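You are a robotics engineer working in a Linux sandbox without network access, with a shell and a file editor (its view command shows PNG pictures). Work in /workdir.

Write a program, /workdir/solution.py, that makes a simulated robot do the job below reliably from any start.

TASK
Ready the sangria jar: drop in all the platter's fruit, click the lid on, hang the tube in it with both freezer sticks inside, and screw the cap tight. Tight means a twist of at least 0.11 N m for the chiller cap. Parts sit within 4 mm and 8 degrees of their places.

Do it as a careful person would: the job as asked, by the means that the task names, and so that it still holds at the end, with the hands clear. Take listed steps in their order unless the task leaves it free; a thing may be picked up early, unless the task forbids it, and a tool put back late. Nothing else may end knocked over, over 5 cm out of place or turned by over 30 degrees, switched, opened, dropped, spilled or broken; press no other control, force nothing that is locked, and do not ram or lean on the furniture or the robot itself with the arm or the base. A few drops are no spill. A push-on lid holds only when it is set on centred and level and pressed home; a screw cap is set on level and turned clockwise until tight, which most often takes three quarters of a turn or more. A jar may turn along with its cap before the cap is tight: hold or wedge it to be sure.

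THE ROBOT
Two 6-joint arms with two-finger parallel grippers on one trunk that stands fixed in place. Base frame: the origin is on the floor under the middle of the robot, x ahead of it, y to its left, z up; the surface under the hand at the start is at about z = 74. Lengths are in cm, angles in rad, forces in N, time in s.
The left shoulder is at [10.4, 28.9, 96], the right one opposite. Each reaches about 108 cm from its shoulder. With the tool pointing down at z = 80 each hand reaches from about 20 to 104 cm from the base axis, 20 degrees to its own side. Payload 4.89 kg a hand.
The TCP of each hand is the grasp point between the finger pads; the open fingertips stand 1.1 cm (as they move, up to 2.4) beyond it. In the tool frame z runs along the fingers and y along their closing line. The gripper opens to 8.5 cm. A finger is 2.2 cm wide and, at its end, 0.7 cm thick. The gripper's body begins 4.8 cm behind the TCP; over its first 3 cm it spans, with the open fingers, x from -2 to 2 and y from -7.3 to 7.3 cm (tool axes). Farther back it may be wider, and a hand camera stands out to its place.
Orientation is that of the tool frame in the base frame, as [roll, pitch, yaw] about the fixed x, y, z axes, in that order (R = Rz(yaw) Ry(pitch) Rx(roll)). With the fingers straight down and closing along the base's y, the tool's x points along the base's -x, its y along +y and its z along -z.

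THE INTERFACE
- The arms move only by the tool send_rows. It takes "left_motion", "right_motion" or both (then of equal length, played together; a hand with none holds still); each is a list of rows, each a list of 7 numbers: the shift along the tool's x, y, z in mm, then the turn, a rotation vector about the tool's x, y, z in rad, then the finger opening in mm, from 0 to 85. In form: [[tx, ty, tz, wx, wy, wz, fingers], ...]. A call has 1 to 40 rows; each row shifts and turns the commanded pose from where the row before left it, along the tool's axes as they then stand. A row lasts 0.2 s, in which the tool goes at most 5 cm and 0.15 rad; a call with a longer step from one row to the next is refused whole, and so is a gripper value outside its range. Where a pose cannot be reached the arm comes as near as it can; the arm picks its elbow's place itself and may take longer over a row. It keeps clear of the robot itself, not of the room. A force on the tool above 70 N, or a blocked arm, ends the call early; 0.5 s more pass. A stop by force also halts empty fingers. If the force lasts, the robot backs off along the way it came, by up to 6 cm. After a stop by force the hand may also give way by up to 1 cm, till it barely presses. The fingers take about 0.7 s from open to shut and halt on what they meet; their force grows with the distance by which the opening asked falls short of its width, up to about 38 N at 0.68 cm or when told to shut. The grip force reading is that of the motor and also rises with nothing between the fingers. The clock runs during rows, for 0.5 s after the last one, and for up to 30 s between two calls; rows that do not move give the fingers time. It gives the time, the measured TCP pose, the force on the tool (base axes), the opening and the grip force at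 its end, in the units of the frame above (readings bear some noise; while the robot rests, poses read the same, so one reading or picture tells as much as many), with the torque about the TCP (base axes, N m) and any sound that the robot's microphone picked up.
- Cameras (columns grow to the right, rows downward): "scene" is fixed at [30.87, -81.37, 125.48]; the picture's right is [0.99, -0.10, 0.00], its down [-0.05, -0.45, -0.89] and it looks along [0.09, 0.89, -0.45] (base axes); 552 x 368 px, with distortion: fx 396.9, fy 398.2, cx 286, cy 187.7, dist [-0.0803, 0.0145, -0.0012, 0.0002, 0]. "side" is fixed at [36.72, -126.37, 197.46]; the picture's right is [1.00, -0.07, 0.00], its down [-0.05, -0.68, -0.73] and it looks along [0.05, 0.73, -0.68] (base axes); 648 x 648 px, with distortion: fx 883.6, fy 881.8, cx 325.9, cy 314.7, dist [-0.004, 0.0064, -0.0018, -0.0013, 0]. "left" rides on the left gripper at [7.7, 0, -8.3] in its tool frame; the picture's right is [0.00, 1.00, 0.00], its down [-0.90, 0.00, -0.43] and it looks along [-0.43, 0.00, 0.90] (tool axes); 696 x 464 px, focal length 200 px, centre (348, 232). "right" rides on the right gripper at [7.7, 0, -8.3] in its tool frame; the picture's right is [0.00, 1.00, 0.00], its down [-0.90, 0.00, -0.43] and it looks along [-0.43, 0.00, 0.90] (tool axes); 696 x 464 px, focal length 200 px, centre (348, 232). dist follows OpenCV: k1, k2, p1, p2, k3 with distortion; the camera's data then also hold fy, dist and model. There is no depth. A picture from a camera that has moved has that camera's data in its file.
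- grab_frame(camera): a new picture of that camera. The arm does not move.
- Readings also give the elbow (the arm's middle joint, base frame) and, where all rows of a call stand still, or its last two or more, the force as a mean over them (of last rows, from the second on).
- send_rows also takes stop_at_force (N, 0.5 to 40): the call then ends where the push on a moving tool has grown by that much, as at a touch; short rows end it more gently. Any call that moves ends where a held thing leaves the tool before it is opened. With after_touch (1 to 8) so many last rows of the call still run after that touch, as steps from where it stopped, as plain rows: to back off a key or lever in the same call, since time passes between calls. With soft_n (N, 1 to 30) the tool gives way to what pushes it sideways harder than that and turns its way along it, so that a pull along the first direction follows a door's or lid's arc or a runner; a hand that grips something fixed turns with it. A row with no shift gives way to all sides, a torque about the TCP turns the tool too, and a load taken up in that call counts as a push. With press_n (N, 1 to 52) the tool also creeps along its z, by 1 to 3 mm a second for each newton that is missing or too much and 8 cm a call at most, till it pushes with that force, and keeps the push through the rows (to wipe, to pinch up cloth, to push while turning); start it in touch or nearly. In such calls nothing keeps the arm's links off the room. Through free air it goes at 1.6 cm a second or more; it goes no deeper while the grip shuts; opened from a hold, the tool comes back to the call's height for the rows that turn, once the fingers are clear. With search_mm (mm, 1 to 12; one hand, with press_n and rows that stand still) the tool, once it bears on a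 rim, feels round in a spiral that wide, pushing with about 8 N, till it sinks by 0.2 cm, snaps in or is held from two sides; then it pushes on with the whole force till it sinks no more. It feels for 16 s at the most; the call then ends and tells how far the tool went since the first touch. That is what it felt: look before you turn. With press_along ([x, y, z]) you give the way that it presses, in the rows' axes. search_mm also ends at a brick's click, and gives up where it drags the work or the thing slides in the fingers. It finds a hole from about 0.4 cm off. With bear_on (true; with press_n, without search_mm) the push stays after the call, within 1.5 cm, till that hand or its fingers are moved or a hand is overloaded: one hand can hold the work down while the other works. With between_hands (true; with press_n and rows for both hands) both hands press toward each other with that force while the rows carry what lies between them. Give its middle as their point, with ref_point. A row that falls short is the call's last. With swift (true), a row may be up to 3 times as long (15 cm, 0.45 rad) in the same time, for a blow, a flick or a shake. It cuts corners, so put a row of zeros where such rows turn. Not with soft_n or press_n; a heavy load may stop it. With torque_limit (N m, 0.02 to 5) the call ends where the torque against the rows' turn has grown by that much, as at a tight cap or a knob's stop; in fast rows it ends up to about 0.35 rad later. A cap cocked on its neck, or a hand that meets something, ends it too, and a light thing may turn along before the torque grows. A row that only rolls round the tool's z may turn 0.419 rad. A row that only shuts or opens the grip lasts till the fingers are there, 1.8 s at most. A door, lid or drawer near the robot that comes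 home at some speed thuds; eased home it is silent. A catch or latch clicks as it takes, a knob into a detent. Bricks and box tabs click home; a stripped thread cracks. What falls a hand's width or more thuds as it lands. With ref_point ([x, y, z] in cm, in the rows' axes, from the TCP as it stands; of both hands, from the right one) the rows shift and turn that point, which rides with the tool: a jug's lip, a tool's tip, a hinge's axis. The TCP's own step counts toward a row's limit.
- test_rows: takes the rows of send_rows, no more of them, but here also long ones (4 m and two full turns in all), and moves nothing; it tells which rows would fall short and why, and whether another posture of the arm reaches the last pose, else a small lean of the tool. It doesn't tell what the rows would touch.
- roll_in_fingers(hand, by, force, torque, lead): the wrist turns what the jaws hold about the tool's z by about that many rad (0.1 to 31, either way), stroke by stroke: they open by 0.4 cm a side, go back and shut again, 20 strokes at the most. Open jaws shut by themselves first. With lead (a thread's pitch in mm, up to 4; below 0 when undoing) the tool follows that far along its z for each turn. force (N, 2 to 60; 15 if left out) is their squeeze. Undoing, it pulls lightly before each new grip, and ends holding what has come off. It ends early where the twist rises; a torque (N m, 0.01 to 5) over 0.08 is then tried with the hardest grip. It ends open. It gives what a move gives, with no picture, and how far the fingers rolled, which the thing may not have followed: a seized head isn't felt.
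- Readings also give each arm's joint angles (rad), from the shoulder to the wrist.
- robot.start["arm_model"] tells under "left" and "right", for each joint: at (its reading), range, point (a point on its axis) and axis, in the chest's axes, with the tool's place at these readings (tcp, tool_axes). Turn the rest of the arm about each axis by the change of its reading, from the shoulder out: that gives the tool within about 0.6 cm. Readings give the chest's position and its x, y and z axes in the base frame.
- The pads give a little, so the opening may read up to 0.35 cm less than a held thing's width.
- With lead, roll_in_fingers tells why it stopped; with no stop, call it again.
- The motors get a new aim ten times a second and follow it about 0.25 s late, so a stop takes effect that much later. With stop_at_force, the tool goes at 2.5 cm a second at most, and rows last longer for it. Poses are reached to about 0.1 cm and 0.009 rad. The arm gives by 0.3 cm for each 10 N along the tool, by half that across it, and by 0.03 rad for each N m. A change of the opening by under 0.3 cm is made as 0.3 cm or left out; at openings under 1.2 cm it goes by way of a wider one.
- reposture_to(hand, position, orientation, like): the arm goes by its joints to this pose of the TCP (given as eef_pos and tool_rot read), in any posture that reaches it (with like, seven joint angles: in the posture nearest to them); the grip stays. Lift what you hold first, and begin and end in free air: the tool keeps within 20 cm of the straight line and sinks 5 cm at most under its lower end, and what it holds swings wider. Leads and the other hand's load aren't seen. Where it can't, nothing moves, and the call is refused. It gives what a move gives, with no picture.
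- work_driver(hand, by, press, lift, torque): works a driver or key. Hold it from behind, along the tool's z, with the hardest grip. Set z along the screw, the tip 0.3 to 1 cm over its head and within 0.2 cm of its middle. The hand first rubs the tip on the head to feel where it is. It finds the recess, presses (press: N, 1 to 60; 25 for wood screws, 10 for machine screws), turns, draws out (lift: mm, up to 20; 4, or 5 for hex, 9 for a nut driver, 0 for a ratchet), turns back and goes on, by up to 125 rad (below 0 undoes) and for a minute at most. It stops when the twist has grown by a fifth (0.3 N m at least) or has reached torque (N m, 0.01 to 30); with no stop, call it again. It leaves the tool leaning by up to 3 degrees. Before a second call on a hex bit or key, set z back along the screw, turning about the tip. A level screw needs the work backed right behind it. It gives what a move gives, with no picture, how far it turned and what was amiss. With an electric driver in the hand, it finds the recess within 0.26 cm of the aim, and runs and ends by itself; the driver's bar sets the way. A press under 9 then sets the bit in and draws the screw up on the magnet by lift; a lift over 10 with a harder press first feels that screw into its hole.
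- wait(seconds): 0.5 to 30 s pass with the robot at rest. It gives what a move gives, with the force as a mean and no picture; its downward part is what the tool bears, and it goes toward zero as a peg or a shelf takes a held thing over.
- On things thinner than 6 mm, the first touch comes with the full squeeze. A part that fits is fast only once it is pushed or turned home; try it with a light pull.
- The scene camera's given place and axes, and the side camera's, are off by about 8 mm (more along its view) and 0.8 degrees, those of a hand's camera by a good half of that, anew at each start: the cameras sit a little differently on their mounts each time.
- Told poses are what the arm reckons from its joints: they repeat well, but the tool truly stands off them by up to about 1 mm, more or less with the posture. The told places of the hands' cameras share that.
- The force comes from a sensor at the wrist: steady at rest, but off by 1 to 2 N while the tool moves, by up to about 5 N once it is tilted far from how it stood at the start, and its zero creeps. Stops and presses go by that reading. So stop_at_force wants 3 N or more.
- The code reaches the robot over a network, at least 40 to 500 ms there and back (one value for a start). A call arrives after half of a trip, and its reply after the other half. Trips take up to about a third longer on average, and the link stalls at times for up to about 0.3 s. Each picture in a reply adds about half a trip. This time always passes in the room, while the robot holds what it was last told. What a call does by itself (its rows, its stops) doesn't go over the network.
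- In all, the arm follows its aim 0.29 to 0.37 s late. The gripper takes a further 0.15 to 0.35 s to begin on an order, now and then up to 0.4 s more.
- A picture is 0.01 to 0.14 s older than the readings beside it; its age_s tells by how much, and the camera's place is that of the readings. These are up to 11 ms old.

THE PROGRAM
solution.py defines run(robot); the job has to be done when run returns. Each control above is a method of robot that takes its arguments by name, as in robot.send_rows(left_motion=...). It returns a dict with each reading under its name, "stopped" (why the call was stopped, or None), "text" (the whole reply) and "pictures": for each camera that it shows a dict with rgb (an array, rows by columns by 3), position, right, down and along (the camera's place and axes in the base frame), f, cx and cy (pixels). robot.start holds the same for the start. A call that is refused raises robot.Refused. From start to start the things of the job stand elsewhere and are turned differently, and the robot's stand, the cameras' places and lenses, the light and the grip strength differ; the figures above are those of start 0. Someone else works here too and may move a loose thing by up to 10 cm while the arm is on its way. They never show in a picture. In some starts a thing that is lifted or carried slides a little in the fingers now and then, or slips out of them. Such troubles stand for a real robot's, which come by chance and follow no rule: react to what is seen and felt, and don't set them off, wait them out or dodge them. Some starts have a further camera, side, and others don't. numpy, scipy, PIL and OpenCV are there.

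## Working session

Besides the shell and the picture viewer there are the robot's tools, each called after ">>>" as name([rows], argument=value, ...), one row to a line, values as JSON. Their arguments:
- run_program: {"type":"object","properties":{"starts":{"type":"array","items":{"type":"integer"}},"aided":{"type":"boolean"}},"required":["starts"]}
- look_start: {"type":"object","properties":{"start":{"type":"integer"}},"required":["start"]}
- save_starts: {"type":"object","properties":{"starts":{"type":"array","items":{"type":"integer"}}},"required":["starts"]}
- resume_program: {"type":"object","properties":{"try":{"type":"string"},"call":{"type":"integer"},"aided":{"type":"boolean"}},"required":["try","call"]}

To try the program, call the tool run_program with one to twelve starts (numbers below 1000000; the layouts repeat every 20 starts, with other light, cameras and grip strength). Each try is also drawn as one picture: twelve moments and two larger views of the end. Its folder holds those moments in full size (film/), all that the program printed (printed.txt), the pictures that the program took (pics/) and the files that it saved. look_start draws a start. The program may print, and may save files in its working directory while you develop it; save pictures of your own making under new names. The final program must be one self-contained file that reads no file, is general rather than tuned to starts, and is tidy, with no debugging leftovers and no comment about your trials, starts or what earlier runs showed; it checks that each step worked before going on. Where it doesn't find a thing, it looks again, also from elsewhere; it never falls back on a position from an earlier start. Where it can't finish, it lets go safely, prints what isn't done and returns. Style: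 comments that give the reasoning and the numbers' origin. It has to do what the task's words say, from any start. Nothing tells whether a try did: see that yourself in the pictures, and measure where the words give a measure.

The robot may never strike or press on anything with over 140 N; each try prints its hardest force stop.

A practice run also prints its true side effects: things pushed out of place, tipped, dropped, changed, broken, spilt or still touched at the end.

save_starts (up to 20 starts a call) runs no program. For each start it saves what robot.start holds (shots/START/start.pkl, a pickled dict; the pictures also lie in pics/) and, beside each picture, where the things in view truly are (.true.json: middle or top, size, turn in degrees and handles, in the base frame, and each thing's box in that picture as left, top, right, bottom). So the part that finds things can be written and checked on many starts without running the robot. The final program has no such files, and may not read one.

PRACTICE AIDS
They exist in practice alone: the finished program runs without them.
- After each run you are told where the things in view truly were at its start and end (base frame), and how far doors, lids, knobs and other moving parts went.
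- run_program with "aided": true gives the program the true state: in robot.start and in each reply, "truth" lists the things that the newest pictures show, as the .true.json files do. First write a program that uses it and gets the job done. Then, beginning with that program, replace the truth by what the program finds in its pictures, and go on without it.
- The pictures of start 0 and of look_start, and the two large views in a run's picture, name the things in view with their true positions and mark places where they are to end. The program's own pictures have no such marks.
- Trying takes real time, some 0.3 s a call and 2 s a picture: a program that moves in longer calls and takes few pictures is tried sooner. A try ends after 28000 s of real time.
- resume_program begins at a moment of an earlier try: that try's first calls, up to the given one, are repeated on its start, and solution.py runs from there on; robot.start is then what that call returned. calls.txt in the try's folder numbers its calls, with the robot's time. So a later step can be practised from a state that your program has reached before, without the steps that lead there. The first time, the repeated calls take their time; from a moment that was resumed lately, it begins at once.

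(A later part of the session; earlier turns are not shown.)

View /workdir/dev/m_cap.png

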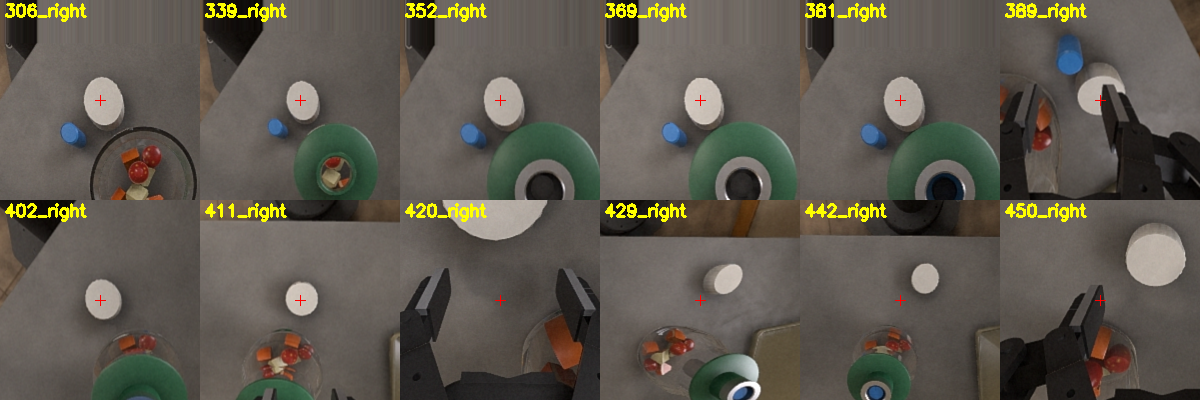

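>>> run_program(starts=[20001,21003,22009,23014,24015,25016,26018,27019,28006,29014,30002,31003])

```text
start 20001: the program ran to its end; ended at 873 s after 445 calls; force stops 0; side effects: none; picture: runs/041_start20001/film.png
truly, at the start (base frame, cm): sangria jar middle [58.3, -6.3, 83.0], turned 7.0 degrees; orange chunk middle [44.1, 38.1, 75.7], turned -131.0 degrees; orange chunk middle [52.3, 25.5, 75.7], turned 111.0 degrees; orange chunk middle [58.3, 32.5, 75.7], turned -120.0 degrees; apple chunk middle [44.9, 32.0, 75.7], turned 87.0 degrees; apple chunk middle [51.1, 38.9, 75.7], turned 70.0 degrees; small strawberry middle [45.4, 25.0, 75.9], turned -161.0 degrees; small strawberry middle [51.6, 32.0, 75.9], turned -90.0 degrees; small strawberry middle [57.7, 40.0, 75.9], turned 48.0 degrees; chiller tube middle [43.5, 15.4, 79.3], turned -69.0 degrees; freezer stick middle [61.7, 9.7, 76.4], turned 13.0 degrees; freezer stick middle [47.3, -19.1, 76.4], turned 180.0 degrees; jar lid middle [41.4, 2.2, 75.6], turned 155.0 degrees; chiller cap middle [62.7, -27.7, 75.4], turned -42.0 degrees; leaflet middle [83.5, 8.2, 87.3], turned -91.0 degrees; fruit platter middle [51.6, 32.3, 74.7], turned -88.0 degrees
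truly, at the end (base frame, cm): sangria jar middle [58.3, -6.3, 83.0], turned 7.0 degrees; orange chunk middle [55.3, -9.0, 75.8], turned 140.0 degrees; orange chunk middle [58.5, -2.4, 75.8], turned 174.0 degrees; orange chunk middle [57.9, -5.1, 76.1], turned -95.0 degrees; apple chunk middle [59.8, -10.2, 76.6], turned -117.0 degrees; apple chunk middle [60.1, -1.9, 78.0], turned -84.0 degrees; small strawberry middle [62.0, -8.6, 76.2], turned -5.0 degrees; small strawberry middle [61.4, -3.5, 76.1], turned 62.0 degrees; small strawberry middle [62.6, -6.0, 77.3], turned -158.0 degrees; chiller tube middle [58.3, -6.3, 90.5], turned -33.0 degrees; freezer stick middle [58.3, -6.4, 88.0], turned 39.0 degrees; freezer stick middle [58.3, -6.3, 92.8], turned 131.0 degrees; jar lid middle [58.3, -6.3, 92.8], turned -169.0 degrees; chiller cap middle [58.3, -6.3, 94.7], turned -8.0 degrees; spritzer glass middle [43.5, -47.5, 78.2], turned -90.0 degrees; spritzer glass middle [54.5, -47.5, 78.2], turned -90.0 degrees
the jar is ready

start 21003: the program ran to its end; ended at 817 s after 441 calls; force stops 0; side effects: none; picture: runs/041_start21003/film.png
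truly, at the start (base frame, cm): sangria jar middle [49.8, -0.6, 83.0], turned -109.0 degrees; orange chunk middle [34.7, 33.5, 75.7], turned -147.0 degrees; orange chunk middle [39.1, 19.2, 75.7], turned 95.0 degrees; orange chunk middle [46.7, 24.1, 75.7], turned -136.0 degrees; apple chunk middle [33.8, 27.5, 75.7], turned 71.0 degrees; apple chunk middle [41.7, 32.3, 75.7], turned 54.0 degrees; small strawberry middle [32.3, 20.6, 75.9], turned -177.0 degrees; small strawberry middle [40.2, 25.5, 75.9], turned -107.0 degrees; small strawberry middle [48.3, 31.5, 75.9], turned 32.0 degrees; chiller tube middle [53.4, -20.0, 79.3], turned 143.0 degrees; freezer stick middle [33.4, 0.0, 76.4], turned 70.0 degrees; freezer stick middle [46.1, -27.4, 76.4], turned 126.0 degrees; jar lid middle [31.9, -10.5, 75.6], turned -20.0 degrees; chiller cap middle [38.1, -26.7, 75.4], turned 0.0 degrees; fruit platter middle [40.2, 25.8, 74.7], turned -104.0 degrees; leaflet middle [73.1, 0.6, 87.3], turned -86.0 degrees
truly, at the end (base frame, cm): sangria jar middle [49.9, -0.6, 83.0], turned -106.0 degrees; orange chunk middle [49.9, -1.0, 75.8], turned -61.0 degrees; orange chunk middle [53.7, 0.7, 75.8], turned 112.0 degrees; orange chunk middle [52.0, -3.4, 75.8], turned 101.0 degrees; apple chunk middle [50.9, 3.6, 76.0], turned -75.0 degrees; apple chunk middle [54.1, -1.6, 76.9], turned 175.0 degrees; small strawberry middle [48.4, 2.0, 76.2], turned 139.0 degrees; small strawberry middle [46.8, -2.7, 76.2], turned 47.0 degrees; small strawberry middle [49.2, -4.7, 76.1], turned -72.0 degrees; chiller tube middle [49.9, -0.6, 90.5], turned 108.0 degrees; freezer stick middle [49.9, -0.6, 88.0], turned 150.0 degrees; jar lid middle [49.9, -0.6, 92.8], turned 20.0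 degrees; chiller cap middle [49.9, -0.6, 94.7], turned 9.0 degrees; fruit platter middle [40.2, 25.8, 74.7], turned -104.0 degrees; spritzer glass middle [33.5, -57.5, 78.2], turned -90.0 degrees; spritzer glass middle [44.5, -57.5, 78.2], turned -90.0 degrees
the jar is ready

start 22009: the program ran to its end; ended at 722 s after 451 calls; force stops 0; side effects: none; picture: runs/041_start22009/film.png
truly, at the start (base frame, cm): sangria jar middle [40.2, -13.2, 83.0], turned -114.0 degrees; orange chunk middle [45.7, 30.4, 75.7], turned -130.0 degrees; orange chunk middle [54.1, 17.9, 75.7], turned 112.0 degrees; orange chunk middle [59.9, 24.9, 75.7], turned -119.0 degrees; apple chunk middle [46.6, 24.4, 75.7], turned 88.0 degrees; apple chunk middle [52.7, 31.3, 75.7], turned 71.0 degrees; small strawberry middle [47.2, 17.3, 75.9], turned -160.0 degrees; small strawberry middle [53.3, 24.4, 75.9], turned -90.0 degrees; small strawberry middle [59.3, 32.4, 75.9], turned 49.0 degrees; chiller tube middle [65.2, -13.9, 79.3], turned -112.0 degrees; freezer stick middle [36.6, -30.5, 76.4], turned 105.0 degrees; freezer stick middle [56.4, 5.4, 76.4], turned -21.0 degrees; jar lid middle [59.1, -29.9, 75.6], turned 123.0 degrees; chiller cap middle [55.7, -1.6, 75.4], turned -93.0 degrees; leaflet middle [82.5, -18.2, 87.3], turned -95.0 degrees; fruit platter middle [53.2, 24.7, 74.7], turned -87.0 degrees
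truly, at the end (base frame, cm): sangria jar middle [40.2, -13.2, 83.0], turned -114.0 degrees; orange chunk middle [39.9, -11.5, 75.8], turned -32.0 degrees; orange chunk middle [40.9, -15.6, 76.0], turned -1.0 degrees; orange chunk middle [36.2, -13.7, 76.3], turned -117.0 degrees; apple chunk middle [37.2, -10.5, 76.0], turned 32.0 degrees; apple chunk middle [43.3, -11.9, 76.1], turned -85.0 degrees; small strawberry middle [43.6, -16.0, 76.2], turned -169.0 degrees; small strawberry middle [42.0, -9.3, 76.2], turned 77.0 degrees; small strawberry middle [37.7, -16.7, 76.2], turned -29.0 degrees; chiller tube middle [40.3, -13.3, 90.5], turned -161.0 degrees; freezer stick middle [40.2, -13.2, 88.0], turned 125.0 degrees; freezer stick middle [40.2, -13.3, 92.8], turned -59.0 degrees; jar lid middle [40.2, -13.2, 92.8], turned 129.0 degrees; chiller cap middle [40.2, -13.2, 94.7], turned -147.0 degrees; spritzer glass middle [43.5, -57.5, 78.2], turned -90.0 degrees; fruit platter middle [53.2, 24.7, 74.7], turned -87.0 degrees
the jar is ready

start 23014: the program ran to its end; ended at 850 s after 474 calls; force stops 0; side effects: none; picture: runs/041_start23014/film.png
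truly, at the start (base frame, cm): sangria jar middle [49.3, 13.3, 83.0], turned 86.0 degrees; orange chunk middle [38.9, 43.2, 75.7], turned -126.0 degrees; orange chunk middle [48.2, 31.5, 75.7], turned 116.0 degrees; orange chunk middle [53.5, 38.9, 75.7], turned -115.0 degrees; apple chunk middle [40.2, 37.3, 75.7], turned 92.0 degrees; apple chunk middle [45.8, 44.6, 75.7], turned 75.0 degrees; small strawberry middle [41.4, 30.3, 75.9], turned -155.0 degrees; small strawberry middle [46.9, 37.8, 75.9], turned -85.0 degrees; small strawberry middle [52.2, 46.3, 75.9], turned 54.0 degrees; chiller tube middle [55.2, -19.4, 79.3], turned 69.0 degrees; freezer stick middle [28.7, 23.8, 76.4], turned -96.0 degrees; freezer stick middle [28.6, -23.1, 76.4], turned 45.0 degrees; jar lid middle [38.2, -3.4, 75.6], turned 52.0 degrees; chiller cap middle [35.5, -16.4, 75.4], turned -17.0 degrees; leaflet middle [72.7, -6.0, 87.3], turned -89.0 degrees; fruit platter middle [46.8, 38.1, 74.7], turned -83.0 degrees
truly, at the end (base frame, cm): sangria jar middle [49.2, 13.3, 83.0], turned 88.0 degrees; orange chunk middle [52.5, 16.0, 76.1], turned 128.0 degrees; orange chunk middle [49.0, 9.1, 75.8], turned 5.0 degrees; apple chunk middle [52.5, 12.2, 75.8], turned -1.0 degrees; apple chunk middle [49.7, 14.4, 75.8], turned 85.0 degrees; small strawberry middle [46.9, 14.6, 76.2], turned -19.0 degrees; small strawberry middle [48.4, 11.8, 76.4], turned 54.0 degrees; chiller tube middle [49.3, 13.2, 90.5], turned 44.0 degrees; freezer stick middle [49.2, 13.2, 92.8], turned -53.0 degrees; freezer stick middle [49.2, 13.2, 88.0], turned -36.0 degrees; jar lid middle [49.2, 13.3, 92.8], turned 104.0 degrees; chiller cap middle [49.2, 13.3, 94.7], turned 27.0 degrees;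 spritzer glass middle [33.5, -47.5, 78.2], turned -90.0 degrees; spritzer glass middle [44.5, -47.5, 78.2], turned -90.0 degrees; fruit platter middle [46.8, 38.1, 74.7], turned -83.0 degrees; spritzer glass middle [33.5, -58.0, 78.2], turned -90.0 degrees
trying again: the cap is not where it was
the jar is ready

start 24015: the program ran to its end; ended at 778 s after 455 calls; force stops 0; side effects: none; picture: runs/041_start24015/film.png
truly, at the start (base frame, cm): sangria jar middle [44.2, -5.2, 83.0], turned -179.0 degrees; orange chunk middle [33.7, 29.6, 75.7], turned -142.0 degrees; orange chunk middle [39.5, 15.8, 75.7], turned 100.0 degrees; orange chunk middle [46.6, 21.5, 75.7], turned -131.0 degrees; apple chunk middle [33.4, 23.5, 75.7], turned 76.0 degrees; apple chunk middle [40.7, 29.1, 75.7], turned 60.0 degrees; small strawberry middle [32.6, 16.5, 75.9], turned -171.0 degrees; small strawberry middle [39.9, 22.2, 75.9], turned -101.0 degrees; small strawberry middle [47.4, 29.0, 75.9], turned 38.0 degrees; chiller tube middle [48.3, -33.5, 79.3], turned -22.0 degrees; freezer stick middle [42.3, -15.8, 76.4], turned 41.0 degrees; freezer stick middle [45.6, -25.6, 76.4], turned -78.0 degrees; jar lid middle [30.3, -11.8, 75.6], turned -171.0 degrees; chiller cap middle [38.2, -37.6, 75.4], turned 91.0 degrees; leaflet middle [71.2, -18.5, 87.3], turned -82.0 degrees; fruit platter middle [40.0, 22.5, 74.7], turned -98.0 degrees
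truly, at the end (base frame, cm): sangria jar middle [44.2, -5.2, 83.0], turned -177.0 degrees; orange chunk middle [41.3, -7.9, 76.6], turned -65.0 degrees; orange chunk middle [43.9, -8.7, 76.1], turned 173.0 degrees; orange chunk middle [47.9, -6.4, 76.1], turned -117.0 degrees; apple chunk middle [42.9, -2.9, 76.0], turned -130.0 degrees; apple chunk middle [46.6, -8.5, 76.6], turned -117.0 degrees; small strawberry middle [46.1, -1.7, 76.1], turned -132.0 degrees; small strawberry middle [40.1, -5.5, 76.3], turned -66.0 degrees; small strawberry middle [44.6, -5.8, 76.1], turned 73.0 degrees; chiller tube middle [44.2, -5.1, 90.5], turned -56.0 degrees; freezer stick middle [44.3, -5.2, 92.8], turned -49.0 degrees; freezer stick middle [44.2, -5.2, 88.0], turned -126.0 degrees; jar lid middle [44.2, -5.2, 92.8], turned -134.0 degrees; chiller cap middle [44.2, -5.2, 94.7], turned 95.0 degrees; spritzer glass middle [33.5, -57.5, 78.2], turned -90.0 degrees; spritzer glass middle [44.5, -57.5, 78.2], turned -90.0 degrees
the jar is ready

start 25016: the program ran to its end; ended at 890 s after 516 calls; force stops 0; side effects: none; picture: runs/041_start25016/film.png
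truly, at the start (base frame, cm): sangria jar middle [52.9, 1.1, 83.0], turned 116.0 degrees; orange chunk middle [33.1, 31.5, 75.7], turned -138.0 degrees; orange chunk middle [39.8, 18.1, 75.7], turned 105.0 degrees; orange chunk middle [46.5, 24.4, 75.7], turned -127.0 degrees; apple chunk middle [33.2, 25.4, 75.7], turned 80.0 degrees; apple chunk middle [40.1, 31.5, 75.7], turned 64.0 degrees; small strawberry middle [32.9, 18.4, 75.9], turned -167.0 degrees; small strawberry middle [39.8, 24.6, 75.9], turned -97.0 degrees; small strawberry middle [46.8, 31.9, 75.9], turned 42.0 degrees; chiller tube middle [30.5, -6.5, 79.3], turned -151.0 degrees; freezer stick middle [28.6, -31.3, 76.4], turned -73.0 degrees; freezer stick middle [33.5, -29.6, 76.4], turned 108.0 degrees; jar lid middle [37.6, -18.1, 75.6], turned -167.0 degrees; chiller cap middle [49.1, -25.6, 75.4], turned -11.0 degrees; leaflet middle [74.6, -6.6, 87.3], turned -89.0 degrees; fruit platter middle [39.8, 24.9, 74.7], turned -94.0 degrees
truly, at the end (base frame, cm): sangria jar middle [52.9, 1.1, 83.0], turned 119.0 degrees; orange chunk middle [57.0, 2.0, 76.9], turned -54.0 degrees; orange chunk middle [55.1, 4.7, 76.1], turned 153.0 degrees; orange chunk middle [50.9, 1.1, 76.0], turned 176.0 degrees; apple chunk middle [49.9, 4.0, 76.0], turned 164.0 degrees; apple chunk middle [55.2, -2.5, 77.6], turned 50.0 degrees; small strawberry middle [53.7, 2.2, 76.1], turned 96.0 degrees; small strawberry middle [52.8, -2.6, 76.1], turned 162.0 degrees; small strawberry middle [55.7, -0.7, 76.1], turned -2.0 degrees; chiller tube middle [52.9, 1.0, 90.5], turned -103.0 degrees; freezer stick middle [52.9, 1.1, 92.8], turned -83.0 degrees; freezer stick middle [52.9, 1.1, 88.0], turned 72.0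 degrees; jar lid middle [52.9, 1.1, 92.8], turned -125.0 degrees; chiller cap middle [52.9, 1.1, 94.7], turned -57.0 degrees; fruit platter middle [39.8, 24.9, 74.7], turned -94.0 degrees; spritzer glass middle [33.5, -57.5, 78.2], turned -90.0 degrees
the jar is ready

start 26018: the program ran to its end; ended at 768 s after 444 calls; force stops 0; side effects: none; picture: runs/041_start26018/film.png
truly, at the start (base frame, cm): sangria jar middle [50.8, 3.8, 83.0], turned -77.0 degrees; orange chunk middle [40.3, 34.9, 75.7], turned -142.0 degrees; orange chunk middle [46.0, 21.0, 75.7], turned 100.0 degrees; orange chunk middle [53.1, 26.7, 75.7], turned -131.0 degrees; apple chunk middle [40.0, 28.9, 75.7], turned 76.0 degrees; apple chunk middle [47.3, 34.4, 75.7], turned 59.0 degrees; small strawberry middle [39.1, 21.9, 75.9], turned -172.0 degrees; small strawberry middle [46.5, 27.5, 75.9], turned -102.0 degrees; small strawberry middle [54.0, 34.2, 75.9], turned 37.0 degrees; chiller tube middle [33.2, 9.6, 79.3], turned -122.0 degrees; freezer stick middle [46.5, -17.8, 76.4], turned 51.0 degrees; freezer stick middle [59.9, -21.0, 76.4], turned 6.0 degrees; jar lid middle [33.6, -8.2, 75.6], turned 130.0 degrees; chiller cap middle [30.5, -23.7, 75.4], turned 57.0 degrees; leaflet middle [73.9, -10.4, 87.3], turned -90.0 degrees; fruit platter middle [46.5, 27.8, 74.7], turned -99.0 degrees
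truly, at the end (base frame, cm): sangria jar middle [50.7, 3.7, 83.0], turned -77.0 degrees; orange chunk middle [48.3, 0.4, 76.1], turned -30.0 degrees; orange chunk middle [52.5, 0.0, 76.0], turned -147.0 degrees; orange chunk middle [50.7, 2.2, 76.1], turned 133.0 degrees; apple chunk middle [49.0, 4.2, 76.6], turned 144.0 degrees; apple chunk middle [52.3, 1.9, 78.3], turned -6.0 degrees; small strawberry middle [46.9, 5.7, 76.1], turned 29.0 degrees; small strawberry middle [53.7, 6.7, 76.1], turned 47.0 degrees; small strawberry middle [54.6, 2.4, 76.2], turned -180.0 degrees; chiller tube middle [50.7, 3.7, 90.5], turned -78.0 degrees; freezer stick middle [50.7, 3.7, 88.0], turned 17.0 degrees; freezer stick middle [50.7, 3.7, 92.8], turned -28.0 degrees; jar lid middle [50.7, 3.7, 92.8], turned 175.0 degrees; chiller cap middle [50.7, 3.7, 94.7], turned 64.0 degrees; spritzer glass middle [33.5, -57.5, 78.2], turned -90.0 degrees; fruit platter middle [46.5, 27.8, 74.7], turned -99.0 degrees
the jar is ready

start 27019: the program ran to its end; ended at 767 s after 445 calls; force stops 0; side effects: none; picture: runs/041_start27019/film.png
truly, at the start (base frame, cm): sangria jar middle [51.3, 4.7, 83.0], turned 140.0 degrees; orange chunk middle [35.1, 41.9, 75.7], turned -135.0 degrees; orange chunk middle [42.3, 28.7, 75.7], turned 107.0 degrees; orange chunk middle [48.8, 35.2, 75.7], turned -124.0 degrees; apple chunk middle [35.4, 35.8, 75.7], turned 82.0 degrees; apple chunk middle [42.2, 42.1, 75.7], turned 66.0 degrees; small strawberry middle [35.4, 28.8, 75.9], turned -165.0 degrees; small strawberry middle [42.1, 35.2, 75.9], turned -95.0 degrees; small strawberry middle [48.8, 42.7, 75.9], turned 44.0 degrees; chiller tube middle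 [60.5, 26.7, 79.3], turned 37.0 degrees; freezer stick middle [46.2, -18.8, 76.4], turned -85.0 degrees; freezer stick middle [58.3, -10.8, 76.4], turned -165.0 degrees; jar lid middle [33.8, -3.1, 75.6], turned -77.0 degrees; chiller cap middle [47.6, -10.0, 75.4], turned 36.0 degrees; leaflet middle [72.3, -0.6, 87.3], turned -90.0 degrees; fruit platter middle [42.1, 35.5, 74.7], turned -92.0 degrees
truly, at the end (base frame, cm): sangria jar middle [51.3, 4.7, 83.0], turned 142.0 degrees; orange chunk middle [47.9, 4.7, 76.1], turned 51.0 degrees; orange chunk middle [53.2, 1.5, 76.1], turned -104.0 degrees; orange chunk middle [54.0, 7.6, 75.8], turned 131.0 degrees; apple chunk middle [50.7, 8.6, 75.8], turned 7.0 degrees; apple chunk middle [53.0, 3.8, 76.9], turned 10.0 degrees; small strawberry middle [50.3, 1.9, 76.2], turned 117.0 degrees; small strawberry middle [55.4, 4.5, 76.1], turned -52.0 degrees; small strawberry middle [51.1, 5.9, 76.2], turned -8.0 degrees; chiller tube middle [51.3, 4.6, 90.5], turned 86.0 degrees; freezer stick middle [51.4, 4.7, 88.0], turned -109.0 degrees; freezer stick middle [51.2, 4.7, 92.8], turned 151.0 degrees; jar lid middle [51.3, 4.7, 92.8], turned -35.0 degrees; chiller cap middle [51.3, 4.7, 94.7], turned -6.0 degrees; spritzer glass middle [33.5, -47.5, 78.2], turned -90.0 degrees; spritzer glass middle [44.5, -47.5, 78.2], turned -90.0 degrees
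the jar is ready

start 28006: the program ran to its end; ended at 1050 s after 523 calls; force stops 0; side effects: none; picture: runs/041_start28006/film.png
truly, at the start (base frame, cm): sangria jar middle [50.3, -4.3, 83.0], turned -121.0 degrees; orange chunk middle [45.5, 31.2, 75.7], turned -148.0 degrees; orange chunk middle [49.7, 16.8, 75.7], turned 94.0 degrees; orange chunk middle [57.4, 21.7, 75.7], turned -137.0 degrees; apple chunk middle [44.6, 25.2, 75.7], turned 70.0 degrees; apple chunk middle [52.5, 29.9, 75.7], turned 53.0 degrees; small strawberry middle [43.0, 18.3, 75.9], turned -178.0 degrees; small strawberry middle [50.9, 23.2, 75.9], turned -107.0 degrees; small strawberry middle [59.1, 29.1, 75.9], turned 31.0 degrees; chiller tube middle [64.2, -0.1, 79.3], turned 123.0 degrees; freezer stick middle [65.1, -6.3, 76.4], turned 124.0 degrees; freezer stick middle [36.8, 5.4, 76.4], turned -108.0 degrees; jar lid middle [61.2, -32.1, 75.6], turned 80.0 degrees; chiller cap middle [46.0, -21.7, 75.4], turned -119.0 degrees; leaflet middle [78.9, -9.0, 87.3], turned -90.0 degrees; fruit platter middle [51.0, 23.5, 74.7], turned -105.0 degrees
truly, at the end (base frame, cm): sangria jar middle [50.3, -4.3, 83.0], turned -126.0 degrees; orange chunk middle [49.3, -5.0, 77.3], turned -46.0 degrees; orange chunk middle [53.2, -1.5, 76.0], turned 138.0 degrees; orange chunk middle [46.7, -4.5, 76.0], turned -116.0 degrees; apple chunk middle [51.8, -7.9, 76.0], turned -70.0 degrees; apple chunk middle [48.1, -7.9, 76.1], turned -40.0 degrees; small strawberry middle [54.4, -4.0, 76.1], turned 20.0 degrees; small strawberry middle [51.7, -4.1, 76.2], turned -111.0 degrees; small strawberry middle [47.8, -1.4, 76.1], turned -171.0 degrees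; chiller tube middle [50.3, -4.4, 90.5], turned 75.0 degrees; freezer stick middle [50.2, -4.4, 92.8], turned 48.0 degrees; freezer stick middle [50.2, -4.4, 88.0], turned -151.0 degrees; jar lid middle [50.3, -4.3, 92.8], turned 94.0 degrees; chiller cap middle [50.3, -4.3, 94.7], turned -167.0 degrees; spritzer glass middle [38.5, -57.5, 78.2], turned -90.0 degrees; spritzer glass middle [49.5, -57.5, 78.2], turned -90.0 degrees
trying again: the cap is not tight
the jar is ready

start 29014: the program ran to its end; ended at 834 s after 447 calls; force stops 0; side effects: none; picture: runs/041_start29014/film.png
truly, at the start (base frame, cm): sangria jar middle [49.3, 13.3, 83.0], turned 86.0 degrees; orange chunk middle [38.9, 43.2, 75.7], turned -126.0 degrees; orange chunk middle [48.2, 31.5, 75.7], turned 116.0 degrees; orange chunk middle [53.5, 38.9, 75.7], turned -115.0 degrees; apple chunk middle [40.2, 37.3, 75.7], turned 92.0 degrees; apple chunk middle [45.8, 44.6, 75.7], turned 75.0 degrees; small strawberry middle [41.4, 30.3, 75.9], turned -155.0 degrees; small strawberry middle [46.9, 37.8, 75.9], turned -85.0 degrees; small strawberry middle [52.2, 46.3, 75.9], turned 54.0 degrees; chiller tube middle [55.2, -19.4, 79.3], turned 69.0 degrees; freezer stick middle [28.7, 23.8, 76.4], turned -96.0 degrees; freezer stick middle [28.6, -23.1, 76.4], turned 45.0 degrees; jar lid middle [38.2, -3.4, 75.6], turned 52.0 degrees; chiller cap middle [35.5, -16.4, 75.4], turned -17.0 degrees; leaflet middle [72.7, -6.0, 87.3], turned -89.0 degrees; fruit platter middle [46.8, 38.1, 74.7], turned -83.0 degrees
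truly, at the end (base frame, cm): sangria jar middle [49.3, 13.2, 83.0], turned 86.0 degrees; orange chunk middle [52.1, 16.3, 75.8], turned 133.0 degrees; orange chunk middle [52.1, 10.6, 76.1], turned 142.0 degrees; orange chunk middle [45.6, 14.8, 75.8], turned -111.0 degrees; apple chunk middle [48.7, 11.4, 76.1], turned 40.0 degrees; apple chunk middle [51.5, 13.3, 76.3], turned 78.0 degrees; small strawberry middle [47.8, 17.2, 76.1], turned -55.0 degrees; small strawberry middle [46.2, 10.4, 76.1], turned 50.0 degrees; small strawberry middle [48.8, 14.6, 76.5], turned 21.0 degrees; chiller tube middle [49.3, 13.2, 90.5], turned 43.0 degrees; freezer stick middle [49.4, 13.2, 92.8], turned -55.0 degrees; freezer stick middle [49.3, 13.2, 88.0], turned 72.0 degrees; jar lid middle [49.3, 13.2, 92.8], turned 100.0 degrees; chiller cap middle [49.3, 13.2, 94.7], turned 23.0 degrees; spritzer glass middle [33.5, -47.5, 78.2], turned -90.0 degrees; spritzer glass middle [44.5, -47.5, 78.2], turned -90.0 degrees
the jar is ready

start 30002: the program ran to its end; ended at 740 s after 447 calls; force stops 0; side effects: none; picture: runs/041_start30002/film.png
truly, at the start (base frame, cm): sangria jar middle [38.0, 1.0, 83.0], turned 166.0 degrees; orange chunk middle [35.8, 31.0, 75.7], turned -140.0 degrees; orange chunk middle [42.0, 17.4, 75.7], turned 102.0 degrees; orange chunk middle [49.0, 23.3, 75.7], turned -129.0 degrees; apple chunk middle [35.7, 25.0, 75.7], turned 78.0 degrees; apple chunk middle [42.9, 30.7, 75.7], turned 61.0 degrees; small strawberry middle [35.1, 17.9, 75.9], turned -170.0 degrees; small strawberry middle [42.3, 23.8, 75.9], turned -99.0 degrees; small strawberry middle [49.6, 30.8, 75.9], turned 40.0 degrees; chiller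 tube middle [27.5, -28.0, 79.3], turned -45.0 degrees; freezer stick middle [57.4, -30.2, 76.4], turned -67.0 degrees; freezer stick middle [45.0, -28.3, 76.4], turned 112.0 degrees; jar lid middle [41.9, -16.6, 75.6], turned -94.0 degrees; chiller cap middle [56.5, -7.1, 75.4], turned -14.0 degrees; fruit platter middle [42.3, 24.1, 74.7], turned -97.0 degrees; leaflet middle [73.7, -3.7, 87.3], turned -93.0 degrees
truly, at the end (base frame, cm): sangria jar middle [38.0, 0.9, 83.0], turned 165.0 degrees; orange chunk middle [37.3, 5.1, 76.8], turned 138.0 degrees; orange chunk middle [39.7, 4.0, 75.8], turned 145.0 degrees; orange chunk middle [34.1, 2.1, 75.8], turned 163.0 degrees; apple chunk middle [38.4, 1.4, 76.1], turned 42.0 degrees; apple chunk middle [37.8, -3.1, 76.4], turned -129.0 degrees; small strawberry middle [40.7, -2.3, 76.1], turned 96.0 degrees; small strawberry middle [34.9, -1.7, 76.1], turned -140.0 degrees; small strawberry middle [36.2, 0.6, 77.1], turned -35.0 degrees; chiller tube middle [38.0, 1.0, 90.5], turned -77.0 degrees; freezer stick middle [37.9, 0.9, 92.8], turned -45.0 degrees; freezer stick middle [37.9, 0.9, 88.0], turned 81.0 degrees; jar lid middle [38.0, 0.9, 92.8], turned -126.0 degrees; chiller cap middle [38.0, 0.9, 94.7], turned -54.0 degrees; spritzer glass middle [33.5, -57.5, 78.2], turned -90.0 degrees; fruit platter middle [42.3, 24.1, 74.7], turned -97.0 degrees
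the jar is ready

start 31003: the program ran to its end; ended at 742 s after 442 calls; force stops 0; side effects: none; picture: runs/041_start31003/film.png
truly, at the start (base frame, cm): sangria jar middle [49.8, -0.6, 83.0], turned -109.0 degrees; orange chunk middle [34.7, 33.5, 75.7], turned -147.0 degrees; orange chunk middle [39.1, 19.2, 75.7], turned 95.0 degrees; orange chunk middle [46.7, 24.1, 75.7], turned -136.0 degrees; apple chunk middle [33.8, 27.5, 75.7], turned 71.0 degrees; apple chunk middle [41.7, 32.3, 75.7], turned 54.0 degrees; small strawberry middle [32.3, 20.6, 75.9], turned -177.0 degrees; small strawberry middle [40.2, 25.5, 75.9], turned -107.0 degrees; small strawberry middle [48.3, 31.5, 75.9], turned 32.0 degrees; chiller tube middle [53.4, -20.0, 79.3], turned 143.0 degrees; freezer stick middle [33.4, 0.0, 76.4], turned 70.0 degrees; freezer stick middle [46.1, -27.4, 76.4], turned 126.0 degrees; jar lid middle [31.9, -10.5, 75.6], turned -20.0 degrees; chiller cap middle [38.1, -26.7, 75.4], turned 0.0 degrees; leaflet middle [73.1, 0.6, 87.3], turned -86.0 degrees; fruit platter middle [40.2, 25.8, 74.7], turned -104.0 degrees
truly, at the end (base frame, cm): sangria jar middle [49.8, -0.6, 83.0], turned -106.0 degrees; orange chunk middle [48.1, 0.7, 76.4], turned -99.0 degrees; orange chunk middle [54.0, -0.9, 75.8], turned 80.0 degrees; orange chunk middle [52.8, 2.2, 75.8], turned 45.0 degrees; apple chunk middle [48.6, 3.3, 76.1], turned 18.0 degrees; apple chunk middle [51.0, 0.0, 75.8], turned -134.0 degrees; small strawberry middle [45.8, -1.7, 76.1], turned 99.0 degrees; small strawberry middle [51.1, -4.5, 76.1], turned 134.0 degrees; small strawberry middle [48.9, -2.4, 76.2], turned 58.0 degrees; chiller tube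 middle [49.8, -0.7, 90.5], turned 108.0 degrees; freezer stick middle [49.9, -0.7, 88.0], turned 162.0 degrees; jar lid middle [49.8, -0.6, 92.8], turned 20.0 degrees; chiller cap middle [49.8, -0.6, 94.7], turned 44.0 degrees; fruit platter middle [40.2, 25.8, 74.7], turned -104.0 degrees; spritzer glass middle [33.5, -57.5, 78.2], turned -90.0 degrees; spritzer glass middle [44.5, -57.5, 78.2], turned -90.0 degrees
the jar is ready
```

```bash
cd /workdir; cmp solution.py dev/final_v4.py && echo same; ls runs | tail -30; ls runs/041_start31003 runs/041_start31003/pics | head -120
```

```text
same
034_start55
035_start40
036_start40
037_start40
038_start40
039_start24
040_start10002
040_start1004
040_start11017
040_start12011
040_start2005
040_start3006
040_start4007
040_start5008
040_start6010
040_start7012
040_start8013
040_start9000
041_start20001
041_start21003
041_start22009
041_start23014
041_start24015
041_start25016
041_start26018
041_start27019
041_start28006
041_start29014
041_start30002
041_start31003
runs/041_start31003:
calls.txt
film
film.png
pics
printed.txt
solution.py

runs/041_start31003/pics:
000_left.json
000_left.png
000_right.json
000_right.png
000_scene.json
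000_scene.png
000_side.json
000_side.png
006_left.json
006_left.png
009_left.json
009_left.png
013_left.json
013_left.png
016_left.json
016_left.png
020_left.json
020_left.png
025_right.json
025_right.png
028_right.json
028_right.png
032_right.json
032_right.png
035_right.json
035_right.png
039_right.json
039_right.png
043_right.json
043_right.png
047_right.json
047_right.png
050_right.json
050_right.png
054_right.json
054_right.png
061_left.json
061_left.png
064_left.json
064_left.png
068_left.json
068_left.png
072_left.json
072_left.png
077_left.json
077_left.png
081_left.json
081_left.png
084_left.json
084_left.png
088_left.json
088_left.png
094_left.json
094_left.png
102_left.json
102_left.png
107_left.json
107_left.png
113_left.json
113_left.png
119_left.json
119_left.png
127_left.json
127_left.png
132_left.json
132_left.png
138_left.json
138_left.png
144_left.json
144_left.png
152_left.json
152_left.png
156_left.json
156_left.png
162_left.json
162_left.png
168_left.json
168_left.png
176_left.json
176_left.png
180_left.json
180_left.png
185_left.json
185_left.png
191_left.json
191_left.png
199_left.json
199_left.png
203_left.json
203_left.png
209_left.json
209_left.png
215_left.json
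215_left.png
222_left.json
222_left.png
227_left.json
227_left.png
232_left.json
232_left.png
238_left.json
238_left.png
245_left.json
245_left.png
250_left.json
250_left.png
255_left.json
255_left.png
261_left.json
261_left.png
268_left.json
```

```bash
cd /workdir; cat runs/041_start31003/printed.txt; tail -90 runs/041_start31003/calls.txt | cut -c1-220
```

```text
the jar is ready
353 566.7 s send_rows
354 567.7 s wait
355 567.8 s grab_frame
356 570.5 s send_rows
357 571.8 s send_rows
358 572.7 s send_rows
359 574.0 s send_rows
360 575.0 s wait
361 575.1 s grab_frame
362 577.5 s send_rows
363 578.6 s wait
364 578.7 s grab_frame
365 579.0 s test_rows
366 582.1 s send_rows
367 589.5 s send_rows
368 590.5 s wait
369 590.6 s grab_frame
370 593.8 s send_rows
371 594.9 s wait
372 595.0 s grab_frame
373 597.3 s send_rows
374 599.4 s send_rows
375 601.7 s send_rows
376 602.8 s wait
377 602.8 s grab_frame
378 604.1 s send_rows
379 605.0 s send_rows
380 606.0 s send_rows
381 607.0 s send_rows
382 608.1 s wait
383 608.2 s grab_frame
384 610.8 s send_rows
385 611.9 s send_rows
386 613.0 s send_rows
387 614.4 s send_rows
388 615.4 s wait
389 615.5 s grab_frame
390 618.4 s send_rows
391 621.5 s send_rows
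392 622.5 s wait
393 622.6 s grab_frame
394 624.9 s send_rows
395 626.0 s wait
396 626.0 s grab_frame
397 628.8 s send_rows
398 629.7 s send_rows
399 630.6 s send_rows
400 632.8 s send_rows
401 641.6 s send_rows
402 643.3 s send_rows
403 650.3 s send_rows
404 651.2 s send_rows
405 653.4 s send_rows
406 662.9 s send_rows
407 664.9 s send_rows
408 671.8 s send_rows
409 672.7 s send_rows
410 674.7 s send_rows
411 683.5 s send_rows
412 685.2 s send_rows
413 692.1 s send_rows
414 693.1 s send_rows
415 694.0 s send_rows
416 696.0 s send_rows
417 698.2 s send_rows
418 699.6 s send_rows
419 703.7 s send_rows
420 704.6 s send_rows
421 705.6 s send_rows
422 707.8 s send_rows
423 707.8 s test_rows
424 709.5 s send_rows
425 713.3 s send_rows
426 716.4 s send_rows
427 718.0 s send_rows
428 719.3 s send_rows
429 720.4 s wait
430 721.9 s send_rows
431 723.0 s wait
432 724.3 s send_rows
433 725.2 s send_rows
434 726.4 s send_rows
435 728.2 s send_rows
436 731.7 s send_rows
437 732.9 s send_rows
438 736.8 s send_rows
439 737.9 s wait
440 738.0 s grab_frame
441 739.4 s send_rows
442 742.4 s send_rows
```

```bash
cd /workdir; cat dev/src/d_job.py | sed -n '/def put_cap/,$p' | head -10; grep -n "^def \|^class \|    def " solution.py
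```

```text
26:class Trouble(Exception):
30:def turn(vector):
34:def unit(vector):
38:def heading(angle):
43:def around(count):
47:def at_height(point, z):
51:def apart(a, b):
56:def square(centre, half):
63:class Kind:
91:class Thing:
98:    def lying(self):
102:    def middle(self):
106:    def spine(self):
109:    def lean(self, yaw):
113:    def clearance(self, points):
127:class Leaflet:
134:    def depth_and_side(self, points):
139:    def covers(self, points):
143:    def clearance(self, points):
158:class View:
161:    def __init__(self, picture, position, rotation, mount, tint):
178:    def camera(self, mount=None):
184:    def project(self, points, mount=None):
189:    def shows(self, points, margin=0):
194:    def sample(self, image, points):
198:    def plan(self, image, z, window, rows, pad):
211:    def offsets(self, window):
218:    def slant(self, window, z):
223:def disc(radius):
227:def match_round(view, kind, z, window, rows):
237:    def shifted(plan, direction, distance):
241:    def edge(plan, direction):
260:def fruit_mask(view, z, window, rows):
267:    def rise(channel):
290:def match_fruit(view, _, z, window, rows):
295:def peaks(score, window, count, spacing, leaflet):
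306:def search(views, kind, z, window, count=1, slack=0.6, rows=CLEAR_ROWS, leaflet=None):
325:def search_lying(views, kind, window, count=1, leaflet=None):
340:    def shifted(axis, along, across):
367:def find_leaflet(views, beyond):
389:def outline(view, points, count=80):
403:def edges(view, channel, pixels, normals, reach):
418:def fit(view, thing, freedoms, reaches=(4, 3, 2, 2)):
458:def locate(view, thing, span=1.5, rows=CLEAR_ROWS, least=0.5, may_lie=False):
482:def calibrate(views, things, mount):
500:        def misfit(x):
523:def attitude(yaw, pitch=0.0):
531:class Arm:
532:    def __init__(self, robot, side):
543:    def read(self, reply):
556:    def plane(self, point):
561:    def rows(self, target, yaw, pitch, step=4.0, swing=0.13):
573:    def motion(self, rows):
576:    def reaches(self, path):
585:    def send(self, rows, **options):
596:    def move(self, target, yaw=None, pitch=None, within=0.5):
610:    def rise(self, z=TRAVEL):
614:    def travel(self, target, yaw=0.0, pitch=0.0):
619:    def lower(self, target, step=1.0):
623:    def grip(self, opening):
627:    def release(self, margin=15.0):
631:    def settle(self):
634:    def look(self):
639:    def hold(self, thing):
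643:    def load(self):
648:    def body(self, tcp, yaw, pitch):
662:def hand_points(opening):
687:class Job:
688:    def __init__(self, robot):
705:    def use(self, arm):
710:    def other(self, arm):
714:    def park(arm):
718:    def sweep(self, arm):
729:    def find(self, views, kind, count, z=TABLE, window=WORK_AREA, may_lie=False):
742:    def find_parts(self, views, may_lie=False):
746:    def find_fruit(self, views, window=WORK_AREA):
752:    def calibrate_at_jar(self, arm, views, parts):
769:    def survey(self):
796:    def look_round(self, place, z):
805:    def fruit_on_platter(self):
810:    def of_kind(self, kind):
813:    def take_stock(self):
831:    def seat(self, kind):
834:    def jar_tops(self):
838:    def locate_jar(self, view, **options):
845:    def inspect_jar(self, z=TRAVEL):
863:    def jar_below(self):
868:    def on_jar(self, kind):
879:    def follow(self, view, thing, span, **options):
888:    def choose_arm(self, thing):
894:    def obstacles(self, thing):
901:    def risk(self, tcp, yaw, pitch, obstacles):
910:    def choose(self, options, purpose):
912:        def rank(option):  # a pose that has been tried before did not work out
925:    def plan_grip(self, thing):
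956:    def look_over(self, thing):
970:    def take(self, thing):
1010:    def set_aside(self):
1039:    def pick(self, part):
1047:    def grip_gently(self):
1060:    def carry_height(self):
1063:    def aim(self, z):
1081:    def insert(self, start, end, allowed):
1100:    def drop_in(self, piece):
1119:    def fill(self):
1133:    def put_lid(self):
1153:    def install(self, kind):
1179:    def grip_cap(self, yaw):
1187:    def stroke(self, way):
1199:    def run_cap_down(self):
1211:    def hold_lid(self):
1235:    def leave_lid(self):
1244:    def screw_cap(self):
1274:    def let_go(self):
1285:    def persist(self, step, *arguments):
1301:def run(robot):
```

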